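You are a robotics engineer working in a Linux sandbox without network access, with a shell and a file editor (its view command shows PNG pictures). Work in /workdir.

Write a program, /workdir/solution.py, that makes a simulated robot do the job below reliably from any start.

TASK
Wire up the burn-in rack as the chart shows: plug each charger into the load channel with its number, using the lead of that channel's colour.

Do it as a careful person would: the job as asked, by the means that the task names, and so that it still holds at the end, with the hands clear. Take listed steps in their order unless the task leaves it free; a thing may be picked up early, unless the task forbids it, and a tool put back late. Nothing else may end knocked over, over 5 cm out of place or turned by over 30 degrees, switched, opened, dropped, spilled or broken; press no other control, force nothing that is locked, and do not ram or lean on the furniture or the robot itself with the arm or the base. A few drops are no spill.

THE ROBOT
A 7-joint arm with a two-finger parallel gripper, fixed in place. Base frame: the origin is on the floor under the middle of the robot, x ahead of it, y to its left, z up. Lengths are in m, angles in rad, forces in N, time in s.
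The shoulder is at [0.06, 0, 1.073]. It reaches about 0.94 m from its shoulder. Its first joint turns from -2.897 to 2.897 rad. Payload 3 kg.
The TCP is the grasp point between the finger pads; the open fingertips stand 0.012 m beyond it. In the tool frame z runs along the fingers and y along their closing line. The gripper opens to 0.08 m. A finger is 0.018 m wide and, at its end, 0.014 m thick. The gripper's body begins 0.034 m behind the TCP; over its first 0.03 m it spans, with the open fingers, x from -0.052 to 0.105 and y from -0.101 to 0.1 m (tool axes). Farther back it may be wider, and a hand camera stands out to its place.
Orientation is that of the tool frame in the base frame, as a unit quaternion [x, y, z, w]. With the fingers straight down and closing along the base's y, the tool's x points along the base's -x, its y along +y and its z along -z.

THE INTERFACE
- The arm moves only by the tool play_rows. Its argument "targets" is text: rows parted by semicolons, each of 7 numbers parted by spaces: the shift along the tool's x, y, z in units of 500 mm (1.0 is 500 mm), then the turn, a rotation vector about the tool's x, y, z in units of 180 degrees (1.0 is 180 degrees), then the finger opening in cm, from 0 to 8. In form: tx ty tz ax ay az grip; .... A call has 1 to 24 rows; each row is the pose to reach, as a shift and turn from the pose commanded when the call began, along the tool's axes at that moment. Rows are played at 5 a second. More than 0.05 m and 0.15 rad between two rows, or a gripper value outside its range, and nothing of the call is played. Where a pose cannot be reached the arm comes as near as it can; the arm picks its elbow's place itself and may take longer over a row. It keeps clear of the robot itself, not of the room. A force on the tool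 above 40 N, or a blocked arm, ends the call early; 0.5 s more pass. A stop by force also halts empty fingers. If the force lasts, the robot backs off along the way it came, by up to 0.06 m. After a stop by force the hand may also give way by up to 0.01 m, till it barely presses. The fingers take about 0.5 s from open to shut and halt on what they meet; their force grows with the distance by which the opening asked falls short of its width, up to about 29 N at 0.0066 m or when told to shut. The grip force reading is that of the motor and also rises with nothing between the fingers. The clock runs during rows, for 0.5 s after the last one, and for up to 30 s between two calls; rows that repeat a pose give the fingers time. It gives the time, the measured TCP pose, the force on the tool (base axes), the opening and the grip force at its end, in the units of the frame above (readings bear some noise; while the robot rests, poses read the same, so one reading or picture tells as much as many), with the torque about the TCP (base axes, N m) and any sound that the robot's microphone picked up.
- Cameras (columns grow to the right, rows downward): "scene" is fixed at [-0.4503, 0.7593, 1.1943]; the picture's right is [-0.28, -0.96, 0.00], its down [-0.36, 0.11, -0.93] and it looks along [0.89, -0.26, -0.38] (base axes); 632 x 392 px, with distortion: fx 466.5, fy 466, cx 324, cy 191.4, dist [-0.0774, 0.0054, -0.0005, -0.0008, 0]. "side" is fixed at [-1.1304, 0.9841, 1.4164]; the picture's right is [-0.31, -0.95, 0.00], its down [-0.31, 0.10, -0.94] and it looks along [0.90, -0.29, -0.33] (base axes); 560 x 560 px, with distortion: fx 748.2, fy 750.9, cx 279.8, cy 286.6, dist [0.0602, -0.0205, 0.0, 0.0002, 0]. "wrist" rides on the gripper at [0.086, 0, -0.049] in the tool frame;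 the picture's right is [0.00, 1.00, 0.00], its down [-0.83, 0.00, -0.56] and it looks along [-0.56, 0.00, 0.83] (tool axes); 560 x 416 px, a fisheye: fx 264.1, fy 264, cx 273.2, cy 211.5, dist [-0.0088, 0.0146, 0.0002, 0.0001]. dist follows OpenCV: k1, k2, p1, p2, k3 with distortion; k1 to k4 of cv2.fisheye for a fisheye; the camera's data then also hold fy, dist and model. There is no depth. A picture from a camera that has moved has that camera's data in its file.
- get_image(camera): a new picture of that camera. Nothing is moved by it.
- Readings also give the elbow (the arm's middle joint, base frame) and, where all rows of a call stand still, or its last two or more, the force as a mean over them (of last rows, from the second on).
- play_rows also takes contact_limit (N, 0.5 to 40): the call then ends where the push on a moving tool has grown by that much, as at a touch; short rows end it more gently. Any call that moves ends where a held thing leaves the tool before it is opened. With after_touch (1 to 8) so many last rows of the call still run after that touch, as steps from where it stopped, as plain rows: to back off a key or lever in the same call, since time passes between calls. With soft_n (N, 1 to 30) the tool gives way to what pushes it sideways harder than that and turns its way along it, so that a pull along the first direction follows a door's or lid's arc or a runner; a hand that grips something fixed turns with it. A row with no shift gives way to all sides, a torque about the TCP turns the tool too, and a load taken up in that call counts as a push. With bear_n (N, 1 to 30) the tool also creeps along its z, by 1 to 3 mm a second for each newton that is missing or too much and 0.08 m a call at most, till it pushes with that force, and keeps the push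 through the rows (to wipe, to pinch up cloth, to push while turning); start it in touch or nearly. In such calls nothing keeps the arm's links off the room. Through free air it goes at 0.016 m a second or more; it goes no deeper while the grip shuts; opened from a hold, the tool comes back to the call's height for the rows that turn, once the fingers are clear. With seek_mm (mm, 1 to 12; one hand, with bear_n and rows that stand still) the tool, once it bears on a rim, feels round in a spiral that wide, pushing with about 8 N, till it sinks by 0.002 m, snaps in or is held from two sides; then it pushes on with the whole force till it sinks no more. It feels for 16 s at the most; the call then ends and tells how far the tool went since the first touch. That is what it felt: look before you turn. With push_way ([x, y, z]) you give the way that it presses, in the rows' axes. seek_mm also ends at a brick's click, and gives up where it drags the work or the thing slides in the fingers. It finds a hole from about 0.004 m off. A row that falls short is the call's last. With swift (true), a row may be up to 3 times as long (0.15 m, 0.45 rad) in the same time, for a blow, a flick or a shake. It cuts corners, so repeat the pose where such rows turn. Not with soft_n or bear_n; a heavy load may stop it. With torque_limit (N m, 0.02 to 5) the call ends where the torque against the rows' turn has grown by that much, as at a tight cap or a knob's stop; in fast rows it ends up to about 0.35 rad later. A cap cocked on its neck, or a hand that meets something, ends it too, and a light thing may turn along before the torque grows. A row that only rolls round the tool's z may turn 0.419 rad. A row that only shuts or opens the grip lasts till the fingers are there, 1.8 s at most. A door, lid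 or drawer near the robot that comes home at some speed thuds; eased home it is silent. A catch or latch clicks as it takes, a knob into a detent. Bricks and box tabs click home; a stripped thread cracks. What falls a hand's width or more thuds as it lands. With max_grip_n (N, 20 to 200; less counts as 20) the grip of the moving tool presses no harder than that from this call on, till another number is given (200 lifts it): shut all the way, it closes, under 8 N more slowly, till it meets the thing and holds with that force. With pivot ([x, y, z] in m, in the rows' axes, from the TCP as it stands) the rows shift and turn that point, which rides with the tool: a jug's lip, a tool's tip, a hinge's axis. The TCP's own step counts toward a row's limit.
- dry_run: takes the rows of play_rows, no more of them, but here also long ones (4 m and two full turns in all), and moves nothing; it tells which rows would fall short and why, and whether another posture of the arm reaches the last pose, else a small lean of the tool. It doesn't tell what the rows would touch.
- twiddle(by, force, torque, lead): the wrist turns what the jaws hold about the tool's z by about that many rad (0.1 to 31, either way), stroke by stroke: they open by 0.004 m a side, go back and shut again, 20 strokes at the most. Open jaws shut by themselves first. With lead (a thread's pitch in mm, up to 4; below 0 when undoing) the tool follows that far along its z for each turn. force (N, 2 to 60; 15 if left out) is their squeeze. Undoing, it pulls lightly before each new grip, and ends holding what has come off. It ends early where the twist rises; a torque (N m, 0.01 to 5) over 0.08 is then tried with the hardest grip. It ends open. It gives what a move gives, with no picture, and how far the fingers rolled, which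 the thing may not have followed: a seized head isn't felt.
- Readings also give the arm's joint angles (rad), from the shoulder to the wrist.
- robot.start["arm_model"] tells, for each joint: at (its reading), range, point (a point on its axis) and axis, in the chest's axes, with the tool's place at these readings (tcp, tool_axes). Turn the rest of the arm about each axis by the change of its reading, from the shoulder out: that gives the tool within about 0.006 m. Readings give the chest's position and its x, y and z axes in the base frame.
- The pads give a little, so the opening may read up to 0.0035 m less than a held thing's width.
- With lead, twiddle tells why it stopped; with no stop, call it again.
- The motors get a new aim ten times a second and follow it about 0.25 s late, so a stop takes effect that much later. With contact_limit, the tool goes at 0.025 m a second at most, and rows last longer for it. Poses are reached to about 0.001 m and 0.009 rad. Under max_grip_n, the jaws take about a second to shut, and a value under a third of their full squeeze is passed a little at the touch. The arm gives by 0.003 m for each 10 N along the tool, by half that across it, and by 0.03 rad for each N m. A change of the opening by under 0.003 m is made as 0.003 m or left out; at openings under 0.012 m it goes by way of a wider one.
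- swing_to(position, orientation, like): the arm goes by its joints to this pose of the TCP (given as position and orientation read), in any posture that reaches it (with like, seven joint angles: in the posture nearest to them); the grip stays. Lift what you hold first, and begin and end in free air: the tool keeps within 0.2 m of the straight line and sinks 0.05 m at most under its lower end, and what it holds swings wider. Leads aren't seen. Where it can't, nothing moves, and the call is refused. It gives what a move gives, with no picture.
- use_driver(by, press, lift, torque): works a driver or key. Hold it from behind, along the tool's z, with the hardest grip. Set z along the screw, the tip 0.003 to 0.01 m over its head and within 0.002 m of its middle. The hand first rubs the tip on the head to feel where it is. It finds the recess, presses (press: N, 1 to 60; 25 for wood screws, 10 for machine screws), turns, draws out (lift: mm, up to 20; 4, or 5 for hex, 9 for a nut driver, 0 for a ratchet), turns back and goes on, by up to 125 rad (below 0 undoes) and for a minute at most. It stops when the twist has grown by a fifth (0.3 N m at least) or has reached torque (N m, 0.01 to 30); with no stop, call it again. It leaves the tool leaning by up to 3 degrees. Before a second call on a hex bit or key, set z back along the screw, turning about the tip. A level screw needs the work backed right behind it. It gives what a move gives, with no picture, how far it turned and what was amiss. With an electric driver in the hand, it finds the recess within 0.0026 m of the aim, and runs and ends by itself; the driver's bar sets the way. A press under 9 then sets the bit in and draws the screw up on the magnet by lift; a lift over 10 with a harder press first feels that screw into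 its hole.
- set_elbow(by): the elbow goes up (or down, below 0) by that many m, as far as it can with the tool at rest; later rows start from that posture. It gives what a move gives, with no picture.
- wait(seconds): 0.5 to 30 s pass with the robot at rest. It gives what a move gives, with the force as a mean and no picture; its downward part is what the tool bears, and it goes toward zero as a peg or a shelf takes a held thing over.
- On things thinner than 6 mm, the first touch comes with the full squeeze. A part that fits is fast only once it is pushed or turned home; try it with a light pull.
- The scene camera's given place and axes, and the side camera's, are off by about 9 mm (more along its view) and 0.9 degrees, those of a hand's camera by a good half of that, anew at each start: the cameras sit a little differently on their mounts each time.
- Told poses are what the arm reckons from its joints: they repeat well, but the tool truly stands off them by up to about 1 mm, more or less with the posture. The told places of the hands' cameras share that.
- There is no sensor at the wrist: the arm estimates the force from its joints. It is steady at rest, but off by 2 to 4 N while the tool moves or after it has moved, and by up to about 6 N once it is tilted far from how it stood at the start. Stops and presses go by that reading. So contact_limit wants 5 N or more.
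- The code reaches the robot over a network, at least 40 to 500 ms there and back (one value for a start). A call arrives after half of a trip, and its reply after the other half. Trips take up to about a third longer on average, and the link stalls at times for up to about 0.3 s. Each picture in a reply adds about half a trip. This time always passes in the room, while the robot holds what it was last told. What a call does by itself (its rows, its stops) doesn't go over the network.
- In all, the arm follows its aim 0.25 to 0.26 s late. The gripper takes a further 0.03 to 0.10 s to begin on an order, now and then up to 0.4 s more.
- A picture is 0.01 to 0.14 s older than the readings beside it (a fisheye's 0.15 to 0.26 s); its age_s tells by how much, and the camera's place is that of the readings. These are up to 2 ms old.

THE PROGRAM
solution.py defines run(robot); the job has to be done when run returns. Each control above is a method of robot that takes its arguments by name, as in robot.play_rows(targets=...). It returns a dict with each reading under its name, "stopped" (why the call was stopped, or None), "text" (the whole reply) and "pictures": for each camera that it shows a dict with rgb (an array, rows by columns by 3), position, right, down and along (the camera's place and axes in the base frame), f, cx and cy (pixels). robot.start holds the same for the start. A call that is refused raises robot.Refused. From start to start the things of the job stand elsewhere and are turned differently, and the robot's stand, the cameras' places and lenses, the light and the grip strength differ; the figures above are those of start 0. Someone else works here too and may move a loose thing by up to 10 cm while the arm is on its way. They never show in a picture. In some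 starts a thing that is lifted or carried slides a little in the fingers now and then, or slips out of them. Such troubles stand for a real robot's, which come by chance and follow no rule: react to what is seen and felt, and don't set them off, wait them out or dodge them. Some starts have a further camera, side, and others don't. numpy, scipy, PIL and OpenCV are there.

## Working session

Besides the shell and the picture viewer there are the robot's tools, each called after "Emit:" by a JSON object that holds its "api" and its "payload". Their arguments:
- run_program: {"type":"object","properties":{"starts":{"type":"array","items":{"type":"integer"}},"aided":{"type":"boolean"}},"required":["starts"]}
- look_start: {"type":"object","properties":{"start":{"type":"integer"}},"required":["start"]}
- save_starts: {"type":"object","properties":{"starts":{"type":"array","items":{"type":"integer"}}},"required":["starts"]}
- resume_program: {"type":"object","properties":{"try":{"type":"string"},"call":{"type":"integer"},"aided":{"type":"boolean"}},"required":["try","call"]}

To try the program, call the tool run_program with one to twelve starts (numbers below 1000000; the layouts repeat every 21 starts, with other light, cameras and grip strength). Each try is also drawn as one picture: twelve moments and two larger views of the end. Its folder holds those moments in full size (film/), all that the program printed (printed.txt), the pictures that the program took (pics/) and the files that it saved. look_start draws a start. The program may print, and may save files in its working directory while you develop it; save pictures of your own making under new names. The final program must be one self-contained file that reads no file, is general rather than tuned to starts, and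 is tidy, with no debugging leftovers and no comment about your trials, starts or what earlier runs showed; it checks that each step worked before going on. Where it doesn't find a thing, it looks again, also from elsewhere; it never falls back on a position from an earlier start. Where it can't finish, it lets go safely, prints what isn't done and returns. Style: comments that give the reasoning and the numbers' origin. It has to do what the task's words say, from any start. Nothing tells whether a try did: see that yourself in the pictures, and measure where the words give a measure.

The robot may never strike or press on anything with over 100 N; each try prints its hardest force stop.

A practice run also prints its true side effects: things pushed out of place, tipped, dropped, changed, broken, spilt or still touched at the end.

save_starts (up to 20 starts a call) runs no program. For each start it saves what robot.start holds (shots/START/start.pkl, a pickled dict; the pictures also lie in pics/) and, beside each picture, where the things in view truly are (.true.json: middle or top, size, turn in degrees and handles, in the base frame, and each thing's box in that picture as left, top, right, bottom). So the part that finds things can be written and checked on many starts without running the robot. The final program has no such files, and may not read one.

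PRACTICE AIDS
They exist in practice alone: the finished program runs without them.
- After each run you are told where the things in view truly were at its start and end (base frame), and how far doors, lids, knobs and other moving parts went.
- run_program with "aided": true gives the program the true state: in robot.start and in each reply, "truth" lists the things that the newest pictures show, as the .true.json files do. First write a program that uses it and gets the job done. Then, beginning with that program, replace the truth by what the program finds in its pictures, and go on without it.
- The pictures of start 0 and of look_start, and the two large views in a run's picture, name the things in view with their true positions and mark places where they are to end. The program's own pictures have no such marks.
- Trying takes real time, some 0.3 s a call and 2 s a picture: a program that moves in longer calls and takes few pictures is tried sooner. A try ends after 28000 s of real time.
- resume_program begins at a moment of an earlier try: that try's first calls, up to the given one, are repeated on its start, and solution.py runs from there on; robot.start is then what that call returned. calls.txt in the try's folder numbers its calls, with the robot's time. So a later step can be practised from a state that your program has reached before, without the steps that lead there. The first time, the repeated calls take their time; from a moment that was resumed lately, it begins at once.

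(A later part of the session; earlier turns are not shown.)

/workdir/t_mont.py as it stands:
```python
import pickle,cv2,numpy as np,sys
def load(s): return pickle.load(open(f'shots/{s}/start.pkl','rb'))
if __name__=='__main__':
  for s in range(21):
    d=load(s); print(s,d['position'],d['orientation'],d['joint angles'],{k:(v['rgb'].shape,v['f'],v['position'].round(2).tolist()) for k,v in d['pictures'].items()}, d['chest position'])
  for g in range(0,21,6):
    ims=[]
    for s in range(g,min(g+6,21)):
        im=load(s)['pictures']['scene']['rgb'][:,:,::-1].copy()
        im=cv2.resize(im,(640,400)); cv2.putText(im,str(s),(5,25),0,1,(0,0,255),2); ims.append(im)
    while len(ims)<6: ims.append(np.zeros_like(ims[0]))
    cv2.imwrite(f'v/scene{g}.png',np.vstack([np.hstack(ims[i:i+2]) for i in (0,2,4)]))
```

View /workdir/v/scene0.png

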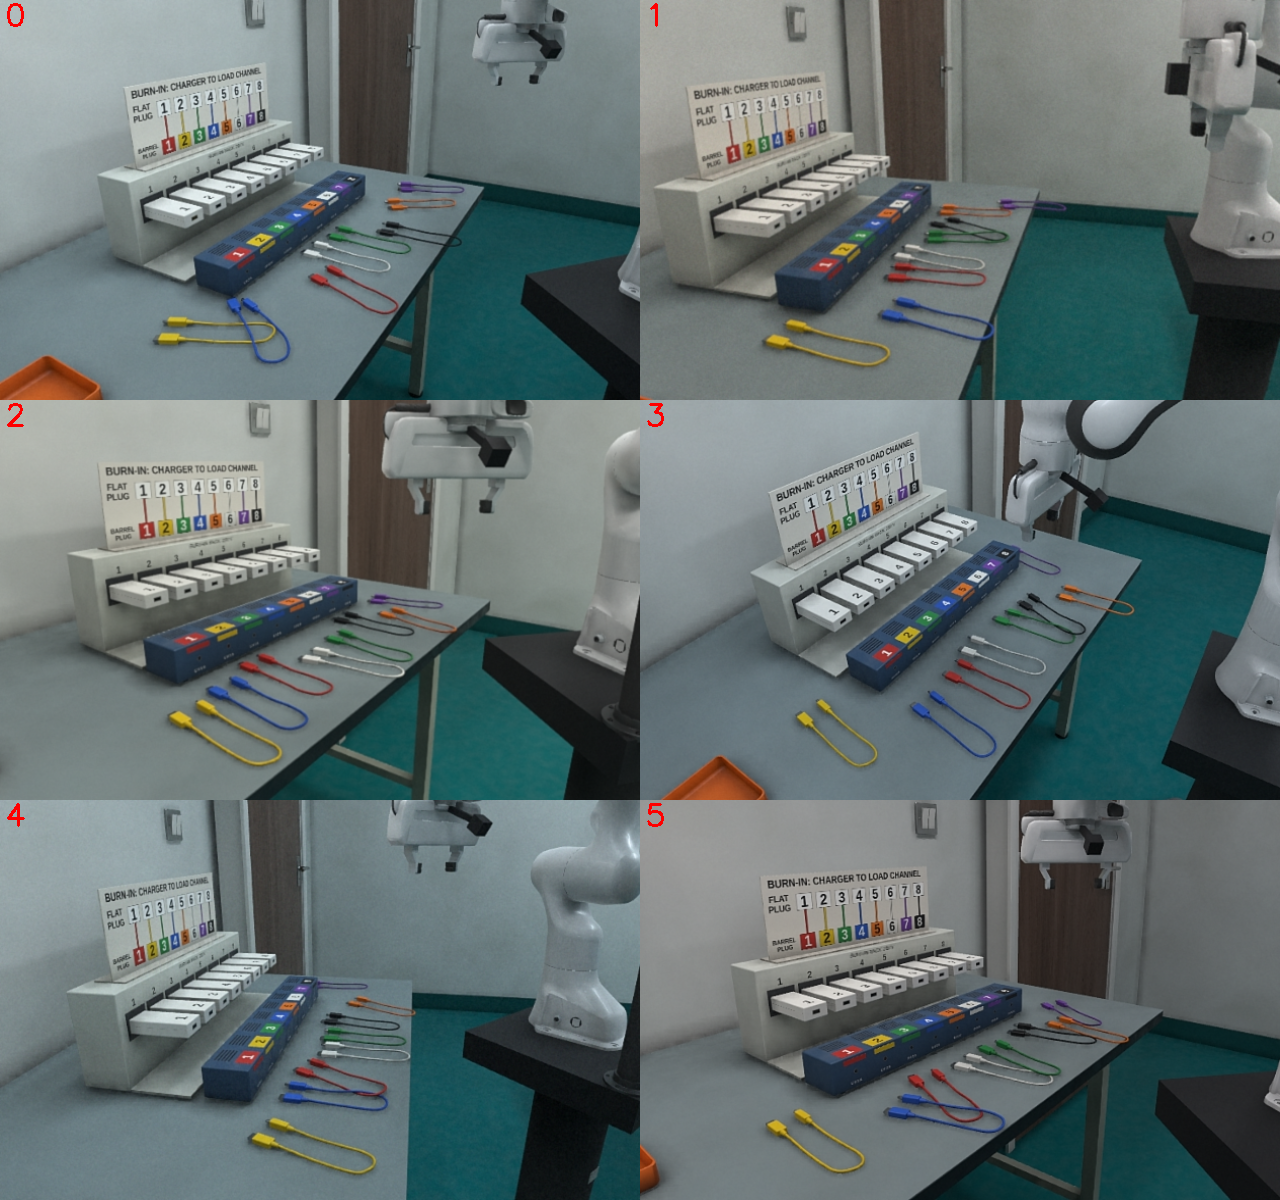

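View /workdir/v/scene6.png

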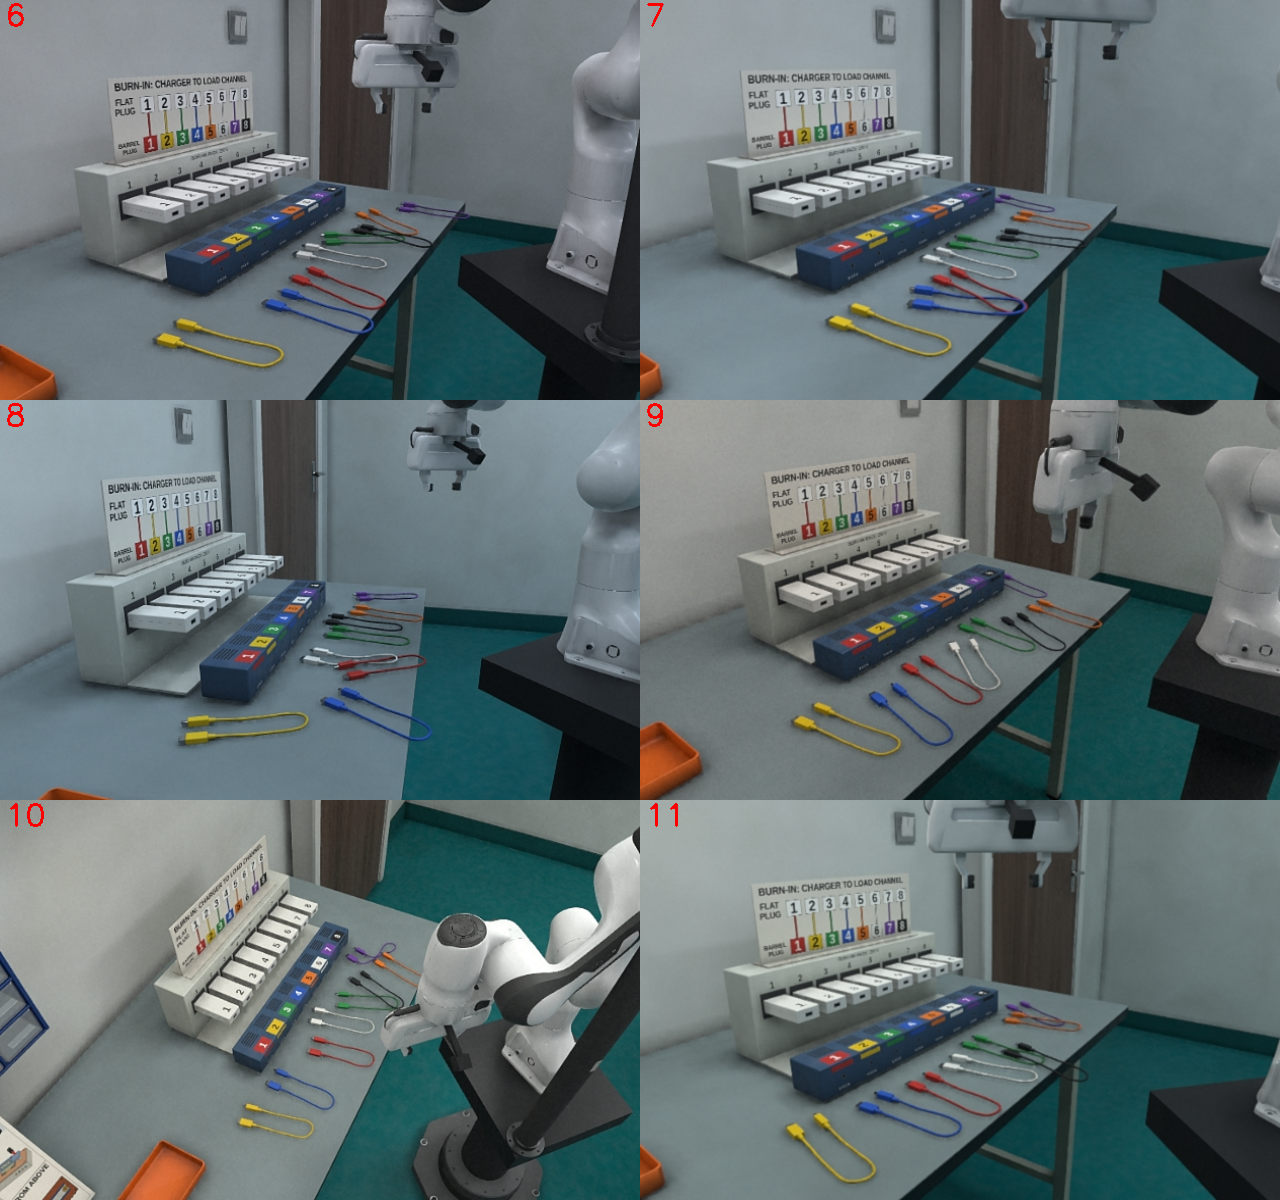

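View /workdir/v/scene12.png

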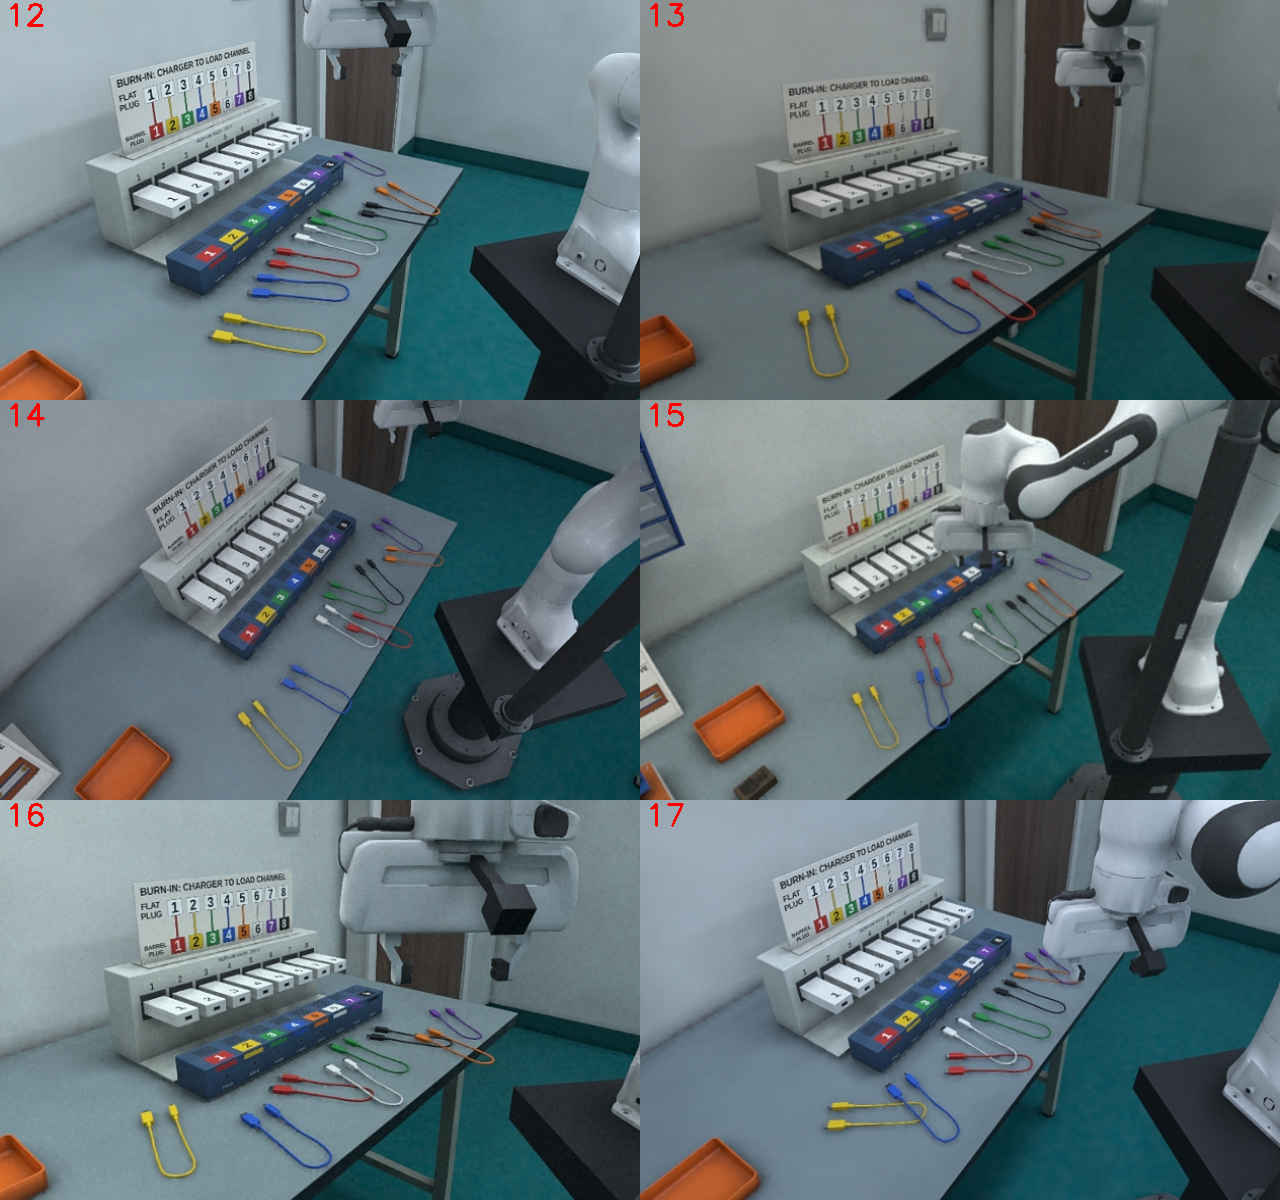

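View /workdir/v/scene18.png

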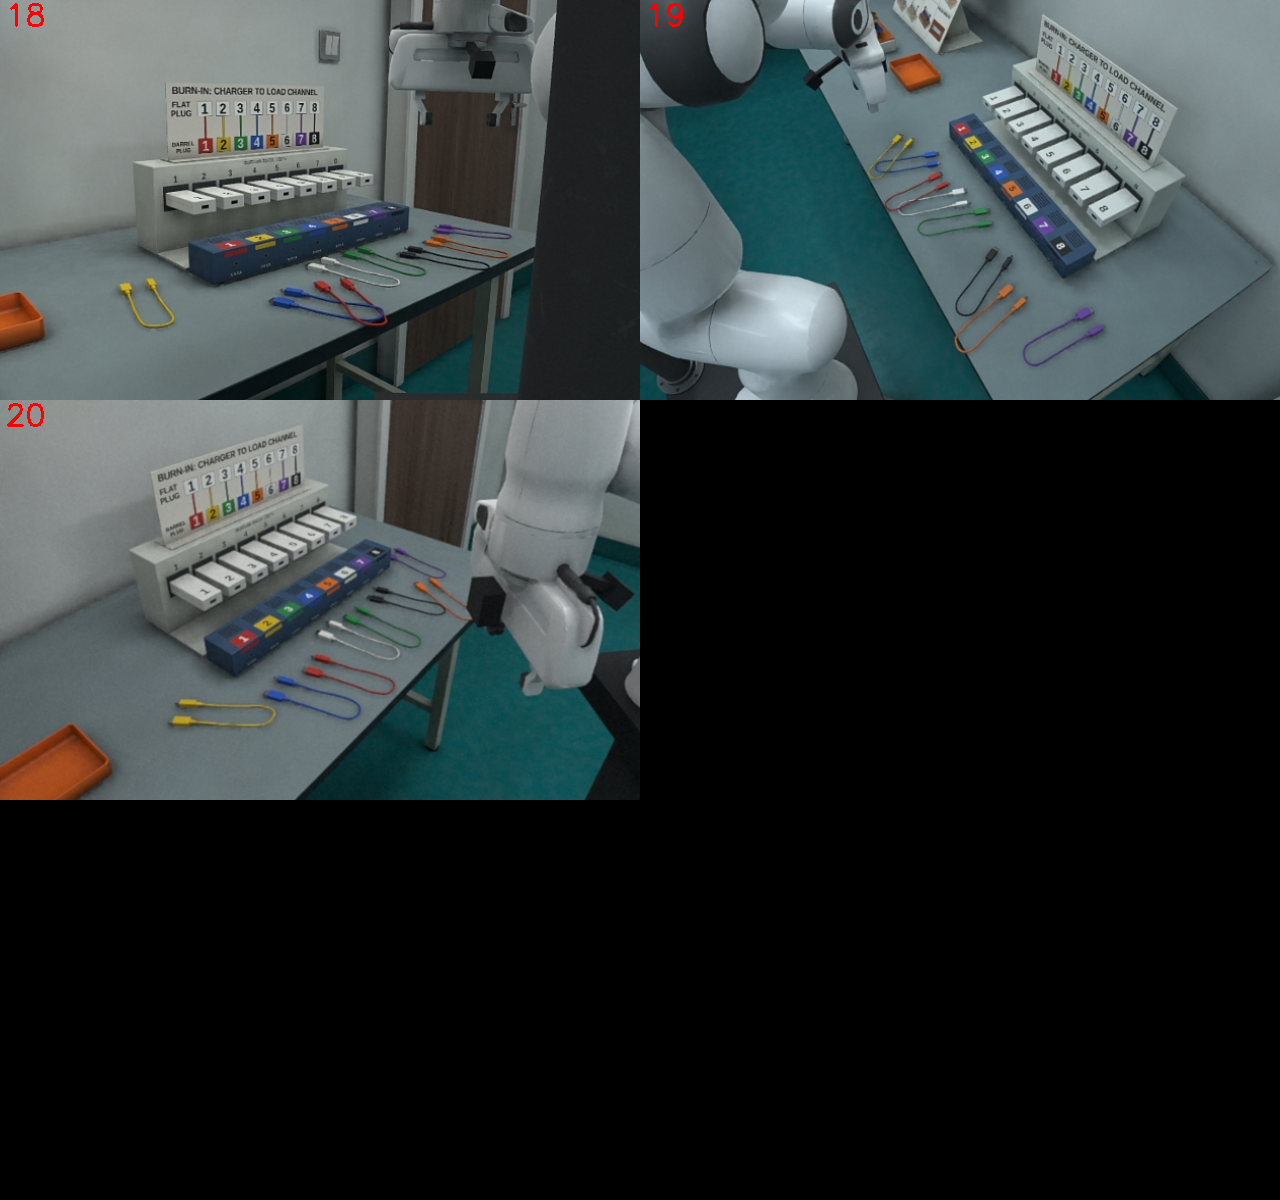

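```bash
cd /workdir; python3 -c "
import json,glob,collections
c=collections.Counter()
for f in glob.glob('shots/*/pics/*.true.json'):
  for t in json.load(open(f))['things']: c[t['name']]+=1
print(c)
for s in range(21):
  T={}
  for f in glob.glob(f'shots/{s}/pics/*.true.json'):
    for t in json.load(open(f))['things']: T[t['name']]=t
  print(s,[(n.replace(' plug',''),t['centre'],t.get('yaw'),t.get('tilt')) for n,t in T.items() if 'flat' in n or ('lead' not in n and 'barrel' not in n)])
"
python3 -c "
from t_mont import *
a=load(18)['pictures']['scene']['rgb'][:,:,::-1]
cv2.imwrite('v/a.png',cv2.resize(a[70:330,110:520],None,fx=3.5,fy=3.5,interpolation=cv2.INTER_CUBIC))
"
```

```text
Counter({'red lead': 63, 'red flat plug': 63, 'red barrel plug': 63, 'yellow lead': 63, 'yellow flat plug': 63, 'yellow barrel plug': 63, 'green lead': 63, 'green flat plug': 63, 'green barrel plug': 63, 'blue lead': 63, 'blue flat plug': 63, 'blue barrel plug': 63, 'orange lead': 63, 'orange flat plug': 63, 'orange barrel plug': 63, 'white lead': 63})
0 [('red flat', [0.25, 0.582, 0.745], -59.0, 90), ('yellow flat', [0.154, 0.835, 0.745], -17.0, 90), ('green flat', [0.401, 0.505, 0.745], -44.0, 90), ('blue flat', [0.214, 0.735, 0.745], -77.0, 88), ('orange flat', [0.511, 0.32, 0.745], -10.0, 90)]
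1 [('red flat', [0.664, 0.33, 0.745], -83.0, 90), ('yellow flat', [0.748, 0.548, 0.745], -94.0, 90), ('green flat', [0.652, 0.155, 0.745], -76.0, 90), ('blue flat', [0.624, 0.445, 0.745], -98.0, 90), ('orange flat', [0.677, -0.011, 0.745], -81.0, 90)]
2 [('red flat', [0.106, 0.664, 0.745], -49.0, 90), ('yellow flat', [-0.043, 0.756, 0.745], -50.0, 90), ('green flat', [0.2, 0.503, 0.745], -49.0, 90), ('blue flat', [0.025, 0.71, 0.745], -50.0, 90), ('orange flat', [0.325, 0.363, 0.745], -56.0, 90)]
3 [('red flat', [0.551, 0.295, 0.745], -89.0, 90), ('yellow flat', [0.705, 0.524, 0.745], -97.0, 90), ('green flat', [0.561, 0.095, 0.745], -88.0, 90), ('blue flat', [0.551, 0.394, 0.745], -99.0, 90), ('orange flat', [0.481, -0.061, 0.745], -83.0, 90)]
4 [('red flat', [0.203, 0.603, 0.745], -69.0, 90), ('yellow flat', [0.068, 0.752, 0.745], -62.0, 90), ('green flat', [0.295, 0.482, 0.745], -46.0, 90), ('blue flat', [0.14, 0.664, 0.745], -47.0, 90), ('orange flat', [0.436, 0.311, 0.745], -68.0, 90)]
5 [('red flat', [0.208, 0.61, 0.745], -65.0, 90), ('yellow flat', [0.084, 0.802, 0.745], -48.0, 90), ('green flat', [0.321, 0.478, 0.745], -55.0, 90), ('blue flat', [0.108, 0.634, 0.745], -25.0, 90), ('orange flat', [0.435, 0.316, 0.745], -48.0, 90)]
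6 [('red flat', [0.143, 0.541, 0.745], -56.0, 90), ('yellow flat', [0.017, 0.754, 0.745], -38.0, 90), ('green flat', [0.289, 0.435, 0.745], -12.0, 90), ('blue flat', [0.071, 0.598, 0.745], -46.0, 90), ('orange flat', [0.431, 0.314, 0.745], -72.0, 90)]
7 [('red flat', [0.206, 0.599, 0.745], -58.0, 88), ('yellow flat', [0.107, 0.757, 0.745], -44.0, 90), ('green flat', [0.352, 0.539, 0.745], -37.0, 90), ('blue flat', [0.134, 0.641, 0.745], -29.0, 90), ('orange flat', [0.48, 0.361, 0.745], -42.0, 90)]
8 [('red flat', [0.225, 0.462, 0.745], -9.0, 90), ('yellow flat', [0.182, 0.751, 0.745], -20.0, 90), ('green flat', [0.399, 0.394, 0.745], -49.0, 90), ('blue flat', [0.162, 0.546, 0.745], -72.0, 90), ('orange flat', [0.495, 0.268, 0.745], -53.0, 90)]
9 [('red flat', [0.527, 0.453, 0.745], -100.0, 90), ('yellow flat', [0.551, 0.666, 0.745], -82.0, 90), ('green flat', [0.542, 0.26, 0.745], -94.0, 90), ('blue flat', [0.507, 0.554, 0.745], -103.0, 90), ('orange flat', [0.473, 0.081, 0.745], -95.0, 90)]
10 [('red flat', [0.22, 0.555, 0.745], -35.0, 90), ('yellow flat', [0.086, 0.768, 0.745], -34.0, 90), ('green flat', [0.342, 0.433, 0.745], -26.0, 90), ('blue flat', [0.16, 0.68, 0.745], -44.0, 90), ('orange flat', [0.458, 0.274, 0.745], -59.0, 90)]
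11 [('red flat', [0.244, 0.593, 0.745], -47.0, 90), ('yellow flat', [0.139, 0.772, 0.745], -56.0, 90), ('green flat', [0.397, 0.477, 0.745], -46.0, 90), ('blue flat', [0.188, 0.67, 0.745], -40.0, 90), ('orange flat', [0.519, 0.359, 0.745], -34.0, 90)]
12 [('red flat', [0.203, 0.612, 0.745], -29.0, 90), ('yellow flat', [0.043, 0.726, 0.745], -28.0, 90), ('green flat', [0.333, 0.502, 0.745], -45.0, 90), ('blue flat', [0.129, 0.655, 0.745], -20.0, 90), ('orange flat', [0.432, 0.31, 0.745], -66.0, 90)]
13 [('red flat', [0.131, 0.578, 0.745], -57.0, 90), ('yellow flat', [0.041, 0.826, 0.745], -71.0, 90), ('green flat', [0.288, 0.507, 0.745], -45.0, 90), ('blue flat', [0.099, 0.673, 0.745], -53.0, 90), ('orange flat', [0.417, 0.386, 0.745], -49.0, 90)]
14 [('red flat', [0.133, 0.464, 0.745], -36.0, 88), ('yellow flat', [-0.041, 0.757, 0.745], -60.0, 90), ('green flat', [0.245, 0.499, 0.745], -35.0, 90), ('blue flat', [0.021, 0.648, 0.745], -42.0, 90), ('orange flat', [0.336, 0.296, 0.745], -22.0, 90)]
15 [('red flat', [0.141, 0.628, 0.745], -72.0, 90), ('yellow flat', [-0.038, 0.764, 0.745], -63.0, 90), ('green flat', [0.25, 0.484, 0.745], -65.0, 90), ('blue flat', [0.027, 0.624, 0.745], -77.0, 90), ('orange flat', [0.361, 0.323, 0.745], -60.0, 90)]
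16 [('red flat', [0.192, 0.614, 0.745], -18.0, 90), ('yellow flat', [0.122, 0.822, 0.745], -70.0, 90), ('green flat', [0.347, 0.5, 0.745], -51.0, 90), ('blue flat', [0.103, 0.664, 0.745], -55.0, 90), ('orange flat', [0.377, 0.316, 0.746], -56.0, 89)]
17 [('red flat', [0.223, 0.573, 0.745], -8.0, 90), ('yellow flat', [0.136, 0.798, 0.745], -7.0, 90), ('green flat', [0.371, 0.491, 0.745], -40.0, 90), ('blue flat', [0.193, 0.695, 0.745], -60.0, 88), ('orange flat', [0.513, 0.361, 0.745], -27.0, 90)]
18 [('red flat', [0.455, 0.276, 0.745], -63.0, 88), ('yellow flat', [0.425, 0.589, 0.745], -59.0, 90), ('green flat', [0.622, 0.224, 0.745], -43.0, 90), ('blue flat', [0.388, 0.333, 0.745], -26.0, 90), ('orange flat', [0.711, 0.048, 0.745], -35.0, 90)]
19 [('red flat', [0.484, 0.383, 0.745], -84.0, 90), ('yellow flat', [0.456, 0.566, 0.745], -57.0, 90), ('green flat', [0.53, 0.225, 0.745], -108.0, 90), ('blue flat', [0.511, 0.463, 0.745], -108.0, 90), ('orange flat', [0.468, 0.015, 0.745], -77.0, 90)]
20 [('red flat', [0.696, -0.133, 0.745], -119.0, 90), ('yellow flat', [0.925, -0.034, 0.745], -98.0, 90), ('green flat', [0.6, -0.29, 0.745], -135.0, 90), ('blue flat', [0.767, -0.078, 0.745], -117.0, 90), ('orange flat', [0.419, -0.402, 0.745], -157.0, 90)]
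```

View /workdir/v/a.png

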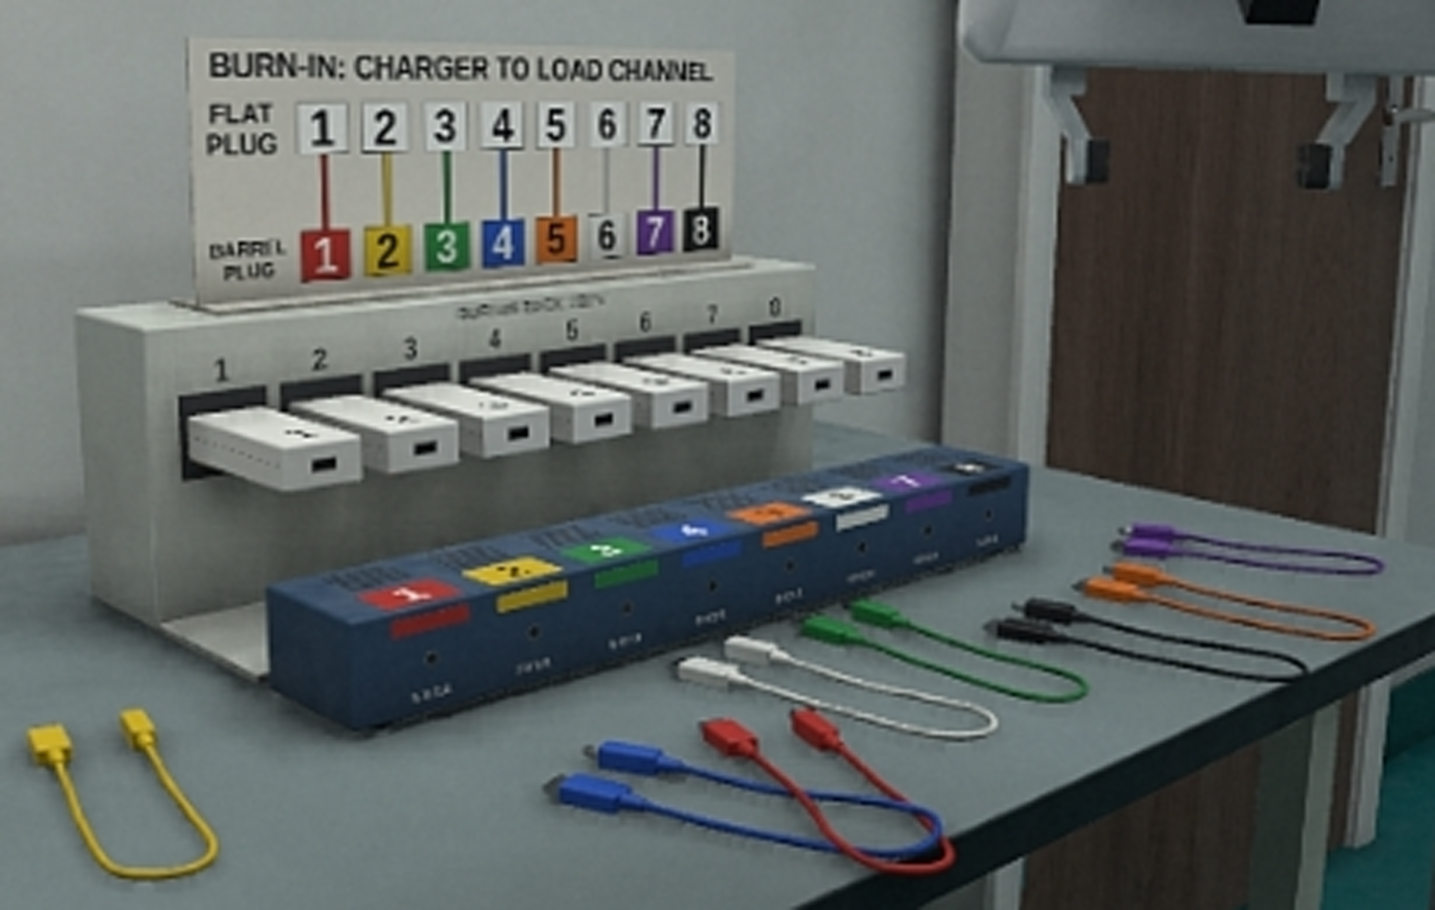

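```bash
cd /workdir; cat > geo.py <<'E'
import numpy as np, cv2, pickle, json
def rays(p, uv):
    uv=np.asarray(uv,float).reshape(-1,1,2)
    K=np.array([[p['f'],0,p['cx']],[0,p.get('fy',p['f']),p['cy']],[0,0,1]])
    D=np.array(p['dist'],float)
    if p['model']=='fisheye': n=cv2.fisheye.undistortPoints(uv,K,D).reshape(-1,2)
    else: n=cv2.undistortPoints(uv,K,D).reshape(-1,2)
    R=np.array([p['right'],p['down'],p['along']])
    d=np.c_[n,np.ones(len(n))]@R
    return d/np.linalg.norm(d,axis=1)[:,None]
def onz(p,uv,z):
    d=rays(p,uv); o=np.array(p['position']); return o+d*((z-o[2])/d[:,2])[:,None]
def tri(obs):
    A=np.zeros((3,3));b=np.zeros(3)
    for p,uv in obs:
        d=rays(p,uv)[0];M=np.eye(3)-np.outer(d,d);A+=M;b+=M@np.array(p['position'])
    return np.linalg.solve(A,b)
E
python3 -c "
from geo import *
from t_mont import load
d=load(0);p=d['pictures']['scene']
print(onz(p,[[235,250],[352,177]],0.785))
print(onz(p,[[183,205],[312,148]],0.85))
"
```

```text
[[0.28974902 0.70519011 0.785     ]
 [0.58048893 0.38096525 0.785     ]]
[[0.36663494 0.78659587 0.85      ]
 [0.64294994 0.46728836 0.85      ]]
```

```bash
cd /workdir; cat > lib0.py <<'E'
import numpy as np, cv2, pickle, time
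from scipy.spatial.transform import Rotation as Rot, Slerp
Z=np.array([0,0,1.])
def tool_R(heading,tilt=0.0):
    n=np.array([np.cos(heading),np.sin(heading),0.])
    R=np.array([-n,np.cross(Z,n),-Z]).T
    return R@Rot.from_rotvec([0,-tilt,0]).as_matrix()
class Arm:
    def __init__(s,robot):
        s.r=robot; s.last=robot.start; s.grip=robot.start['grip_width']*100; s.grip=min(8,s.grip); s.n=0; s.log=[]
    @property
    def p(s): return np.array(s.last['position'])
    @property
    def R(s): return Rot.from_quat(s.last['orientation']).as_matrix()
    def rows(s,rows,**k):
        t=';'.join(' '.join('%.5f'%v for v in list(np.array(r[0])/0.5)+list(np.array(r[1])/np.pi)+[r[2]]) for r in rows)
        s.last=s.r.play_rows(targets=t,**k); return s.last
    def move(s,p,R=None,grip=None,step=0.04,turn=0.13,hold=0,**k):
        if grip is not None: s.grip=grip
        for _ in range(6):
            R0=s.R; R1=R0 if R is None else R
            d=R0.T@(np.array(p)-s.p); w=Rot.from_matrix(R0.T@R1).as_rotvec()
            n=int(max(1,np.ceil(np.linalg.norm(d)/step),np.ceil(np.linalg.norm(w)/turn)))
            m=min(n,24-hold)
            s.rows([(d*i/n,w*i/n,s.grip) for i in list(range(1,m+1))+[m]*hold],**k)
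            if m==n or s.last['stopped']: break
        return s.last
    def snap(s,name,cam='wrist'):
        r=s.r.get_image(camera=cam)
        pickle.dump(r,open(name+'.pkl','wb'))
        return r
E
cat lib0.py > solution.py; cat >> solution.py <<'E'
def run(robot):
    a=Arm(robot)
    print(robot.start.keys(), [m for m in dir(robot) if not m.startswith('_')])
    L1=np.array([0.29,0.705,0]);L8=np.array([0.58,0.381,0])
    u=(L8-L1)/np.linalg.norm(L8-L1); n=np.cross(Z,u); h=np.arctan2(n[1],n[0])
    i=0
    for (s,b,z,t,dh) in [(0.21,0.15,1.05,0,0),(0.21,0.15,1.0,-0.5,0),(0.21,0.08,0.92,0,0),(0.06,0.08,0.92,0,0),(0.06,0.06,0.87,0,0),(0.06,0.07,0.80,0,0),(0.12,0.07,0.80,0,0),(0.12,0.09,0.80,-0.3,0),(0.12,0.14,0.78,-0.3,0),(0.12,0.14,0.9,0,0),(0.36,0.08,0.92,0,0)]:
        t0=time.time()
        r=a.move(L1+u*s-n*b+Z*z,tool_R(h+dh,t),hold=2)
        t1=time.time()
        print(r['text'],r['pictures'].keys(),r.keys())
        r=a.snap('e%02d'%i); i+=1
        print(t1-t0,time.time()-t1, r['text'])
E
```

```text
(no output)
```

Emit:
{"api": "run_program", "payload": {"starts": [0], "aided": true}}

```text
start 0: the program ran to its end; ended at 29 s after 22 calls; force stops 0; side effects: none; picture: runs/003_start0/film.png
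truly, at the start (base frame, m): red lead middle [0.182, 0.518, 0.742]; red flat plug middle [0.25, 0.582, 0.745], turned -59.0 degrees; red barrel plug middle [0.271, 0.548, 0.745], turned -59.0 degrees; yellow lead middle [0.147, 0.742, 0.742]; yellow flat plug middle [0.154, 0.835, 0.745], turned -17.0 degrees; yellow barrel plug middle [0.192, 0.824, 0.745], turned -17.0 degrees; green lead middle [0.352, 0.425, 0.742]; green flat plug middle [0.401, 0.505, 0.745], turned -44.0 degrees; green barrel plug middle [0.43, 0.477, 0.745], turned -44.0 degrees; blue lead middle [0.124, 0.698, 0.744]; blue flat plug middle [0.214, 0.735, 0.745], turned -77.0 degrees; blue barrel plug middle [0.207, 0.71, 0.745], turned -62.0 degrees; orange lead middle [0.516, 0.226, 0.742]; orange flat plug middle [0.511, 0.32, 0.745], turned -10.0 degrees; orange barrel plug middle [0.551, 0.313, 0.745], turned -10.0 degrees; white lead middle [0.297, 0.492, 0.742]
truly, at the end (base frame, m): red lead middle [0.182, 0.518, 0.742]; red flat plug middle [0.25, 0.582, 0.745], turned -59.0 degrees; red barrel plug middle [0.271, 0.548, 0.745], turned -59.0 degrees; yellow lead middle [0.147, 0.742, 0.742]; yellow flat plug middle [0.154, 0.835, 0.745], turned -17.0 degrees; yellow barrel plug middle [0.192, 0.824, 0.745], turned -17.0 degrees; green lead middle [0.352, 0.425, 0.742]; green flat plug middle [0.401, 0.505, 0.745], turned -44.0 degrees; green barrel plug middle [0.43, 0.477, 0.745], turned -44.0 degrees; blue lead middle [0.124, 0.698, 0.744]; blue flat plug middle [0.214, 0.735, 0.745], turned -77.0 degrees; blue barrel plug middle [0.207, 0.71, 0.745], turned -62.0 degrees; orange lead middle [0.516, 0.226, 0.742]; orange flat plug middle [0.511, 0.32, 0.745], turned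 -10.0 degrees; orange barrel plug middle [0.551, 0.313, 0.745], turned -10.0 degrees; white lead middle [0.297, 0.492, 0.742]
 about the tool's z of", 'chest position', 'chest axes', 'truth', 'pictures'])
0.6257405281066895 0.8896694183349609 taken
time: 22.2
position: [0.2656, 0.5217, 0.7798]
orientation: [-0.353, 0.924, -0.053, -0.137]
wrist_force: [1.1, 3.5, -1.0]
mean force: [0.71, 3.22, -1.11]
ft_torque: [-0.21, 0.29, 0.05]
grip_width: 0.0799
finger_force: 0.1
joint angles: [0.878, 0.658, 0.297, 1.936, -0.086, 0.846, 0.476]
elbow: [0.2051, 0.2119, 1.275]
joints allow a turn about the tool's z of: [2.269, -4.712]
chest position: [0.0002, -0.0, 1.073]
chest axes: [[1.0, 0.0, 0.0], [0.0, 1.0, 0.0], [0.0, 0.0, 1.0]] dict_keys([]) dict_keys(['stopped', 'text', 'time', 'position', 'orientation', 'wrist_force', 'mean force', 'ft_torque', 'grip_width', 'finger_force', 'joint angles', 'elbow', "joints allow a turn about the tool's z of", 'chest position', 'chest axes', 'truth', 'pictures'])
0.6022143363952637 0.8077182769775391 taken
time: 24.8
position: [0.2668, 0.5228, 0.9005]
orientation: [-0.356, 0.935, 0.001, 0.0]
wrist_force: [-1.0, 1.1, -0.2]
mean force: [-1.14, 0.97, 0.05]
ft_torque: [-0.1, -0.01, -0.01]
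grip_width: 0.0799
finger_force: 0.1
joint angles: [0.89, 0.298, 0.305, 2.173, -0.138, 0.688, 0.56]
elbow: [0.146, 0.1461, 1.352]
joints allow a turn about the tool's z of: [1.571, -4.712]
chest position: [0.0002, -0.0, 1.073]
chest axes: [[1.0, 0.0, 0.0], [0.0, 1.0, 0.0], [0.0, 0.0, 1.0]] dict_keys([]) dict_keys(['stopped', 'text', 'time', 'position', 'orientation', 'wrist_force', 'mean force', 'ft_torque', 'grip_width', 'finger_force', 'joint angles', 'elbow', "joints allow a turn about the tool's z of", 'chest position', 'chest axes', 'truth', 'pictures'])
0.8624775409698486 0.8343448638916016 taken
time: 28.0
position: [0.4702, 0.3837, 0.9203]
orientation: [-0.356, 0.935, 0.0, 0.0]
wrist_force: [-0.2, 1.2, -1.5]
mean force: [0.24, 0.84, -1.39]
ft_torque: [0.06, -0.04, 0.0]
grip_width: 0.0799
finger_force: 0.1
joint angles: [0.572, 0.25, 0.182, 2.168, -0.066, 0.73, 0.07]
elbow: [0.1839, 0.097, 1.3589]
joints allow a turn about the tool's z of: [2.094, -4.363]
chest position: [0.0002, -0.0, 1.073]
chest axes: [[1.0, 0.0, 0.0], [0.0, 1.0, 0.0], [0.0, 0.0, 1.0]] dict_keys([]) dict_keys(['stopped', 'text', 'time', 'position', 'orientation', 'wrist_force', 'mean force', 'ft_torque', 'grip_width', 'finger_force', 'joint angles', 'elbow', "joints allow a turn about the tool's z of", 'chest position', 'chest axes', 'truth', 'pictures'])
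0.8785710334777832 1.0290277004241943 taken
```

```bash
cd /workdir; ls -R runs/003_start0 | head -80; head -60 runs/003_start0/printed.txt; cat runs/003_start0/calls.txt | cut -c1-200 | head; cat > mont.py <<'E'
import sys,cv2,numpy as np,pickle
def rd(f):
    if f.endswith('.pkl'):
        d=pickle.load(open(f,'rb')); p=d['pictures'] if 'pictures' in d else {'w':d}
        return list(p.values())[0]['rgb'][:,:,::-1].copy()
    return cv2.imread(f)
def mont(ims,cols,out,names=None):
    h=max(i.shape[0] for i in ims);w=max(i.shape[1] for i in ims)
    rows=(len(ims)+cols-1)//cols
    M=np.zeros((rows*h,cols*w,3),np.uint8)
    for k,i in enumerate(ims):
        y,x=k//cols*h,k%cols*w
        M[y:y+i.shape[0],x:x+i.shape[1]]=i
        if names: cv2.putText(M,names[k],(x+3,y+14),0,0.5,(0,255,255),1)
    cv2.imwrite(out,M)
if __name__=='__main__':
    out,cols,sc=sys.argv[1],int(sys.argv[2]),float(sys.argv[3]); fs=sys.argv[4:]
    mont([cv2.resize(rd(f),None,fx=sc,fy=sc,interpolation=cv2.INTER_CUBIC if sc>1 else cv2.INTER_AREA) for f in fs],cols,out,[f.split('/')[-1] for f in fs])
E
python3 mont.py v/a.png 3 1 runs/003_start0/e*.pkl
```

```text
runs/003_start0:
calls.txt
e00.pkl
e01.pkl
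e02.pkl
e03.pkl
e04.pkl
e05.pkl
e06.pkl
e07.pkl
e08.pkl
e09.pkl
e10.pkl
film
film.png
pics
printed.txt
solution.py

runs/003_start0/film:
00_0s.png
01_6s.png
02_6s.png
03_11s.png
04_11s.png
05_18s.png
06_18s.png
07_23s.png
08_23s.png
09_28s.png
10_28s.png
11_29s.png

runs/003_start0/pics:
000_scene.json
000_scene.png
000_side.json
000_side.png
000_wrist.json
000_wrist.png
002_wrist.json
002_wrist.png
005_wrist.json
005_wrist.png
007_wrist.json
007_wrist.png
010_wrist.json
010_wrist.png
012_wrist.json
012_wrist.png
014_wrist.json
014_wrist.png
017_wrist.json
017_wrist.png
019_wrist.json
019_wrist.png
021_wrist.json
021_wrist.png
024_wrist.json
024_wrist.png
027_wrist.json
027_wrist.png
dict_keys(['stopped', 'text', 'time', 'position', 'orientation', 'wrist_force', 'ft_torque', 'grip_width', 'finger_force', 'joint angles', 'elbow', 'chest position', 'chest axes', 'truth', 'pictures', 'arm_model']) ['Refused', 'start']
time: 2.9
position: [0.3183, 0.4489, 1.0494]
orientation: [-0.357, 0.934, -0.001, -0.001]
wrist_force: [0.3, 0.4, -0.6]
mean force: [0.13, 1.03, -0.44]
ft_torque: [0.05, 0.05, -0.01]
grip_width: 0.0799
finger_force: 0.0
joint angles: [0.749, -0.065, 0.297, 2.201, 0.023, 1.007, 0.302]
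elbow: [0.086, 0.0571, 1.3931]
joints allow a turn about the tool's z of: [1.745, -3.84]
chest position: [0.0002, -0.0, 1.073]
chest axes: [[1.0, 0.0, 0.0], [0.0, 1.0, 0.0], [0.0, 0.0, 1.0]] dict_keys([]) dict_keys(['stopped', 'text', 'time', 'position', 'orientation', 'wrist_force', 'mean force', 'ft_torque', 'grip_width', 'finger_force', 'joint angles', 'elbow', "joints allow a turn about the tool's z of", 'chest position', 'chest axes', 'truth', 'pictures'])
0.988882303237915 1.035567283630371 taken
time: 5.6
position: [0.3191, 0.4481, 1.0007]
orientation: [-0.346, 0.906, -0.088, -0.229]
wrist_force: [-0.1, 2.0, -1.3]
mean force: [-0.32, 2.24, -1.24]
ft_torque: [0.01, 0.09, 0.07]
grip_width: 0.0799
finger_force: 0.1
joint angles: [0.735, 0.281, 0.286, 1.857, 0.063, 1.491, 0.279]
elbow: [0.166, 0.127, 1.3551]
joints allow a turn about the tool's z of: [1.745, -4.014]
chest position: [0.0002, -0.0, 1.073]
chest axes: [[1.0, 0.0, 0.0], [0.0, 1.0, 0.0], [0.0, 0.0, 1.0]] dict_keys([]) dict_keys(['stopped', 'text', 'time', 'position', 'orientation', 'wrist_force', 'mean force', 'ft_torque', 'grip_width', 'finger_force', 'joint angles', 'elbow', "joints allow a turn about the tool's z of", 'chest position', 'chest axes', 'truth', 'pictures'])
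0.6915843486785889 1.1339073181152344 taken
time: 8.2
position: [0.3692, 0.4956, 0.92]
orientation: [-0.357, 0.934, 0.001, 0.0]
wrist_force: [-1.0, 1.5, -1.2]
mean force: [-0.49, 1.99, -1.29]
ft_torque: [-0.05, -0.04, 0.08]
grip_width: 0.0799
finger_force: 0.0
joint angles: [0.768, 0.312, 0.251, 2.084, -0.108, 0.757, 0.356]
elbow: [0.1699, 0.1351, 1.3491]
joints allow a turn about the tool's z of: [1.92, -4.538]
chest position: [0.0002, -0.0, 1.073]
chest axes: [[1.0, 0.0, 0.0], [0.0, 1.0, 0.0], [0.0, 0.0, 1.0]] dict_keys([]) dict_keys(['stopped', 'text', 'time', 'position', 'orientation', 'wrist_force', 'mean force', 'ft_torque', 'grip_width', 'finger_force', 'joint angles', 'elbow', "joints allow a turn about the tool's z of", 'chest position', 'chest axes', 'truth', 'pictures'])
0.7252514362335205 0.9111101627349854 taken
time: 10.9
position: [0.2707, 0.6061, 0.9192]
orientation: [-0.356, 0.934, -0.001, -0.001]
wrist_force: [0.4, 0.9, -0.7]
mean force: [-0.03, 1.28, -0.32]
ft_torque: [0.01, 0.07, 0.02]
grip_width: 0.0799
finger_force: 0.1
joint angles: [1.0, 0.469, 0.26, 1.841, -0.154, 0.853, 0.606]
elbow: [0.1579, 0.191, 1.319]
joints allow a turn about the tool's z of: [1.571, -4.712]
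chest position: [0.0002, -0.0, 1.073]
chest axes: [[1.0, 0.0001, 0.0], [-0.0001, 1.0, 0.0], [0.0, 0.0, 1.0]] dict_keys([]) dict_keys(['stopped', 'text', 'time', 'position', 'orientation', 'wrist_force', 'mean force', 'ft_torque', 'grip_width', 'finger_force', 'joint angles', 'elbow', "joints allow a turn about the tool's z of", 'chest position', 'chest axes', 'truth', 'pictures'])
0.7203772068023682 1.171823501586914 taken
time: 13.1
position: [0.2859, 0.6207, 0.8702]
orientation: [-0.356, 0.934, -0.001, -0.002]
1 2.9 s play_rows
2 3.3 s get_image
3 5.6 s play_rows
4 5.9 s get_image
5 8.2 s play_rows
6 8.6 s get_image
7 10.9 s play_rows
8 11.3 s get_image
9 13.1 s play_rows
10 13.5 s get_image
```

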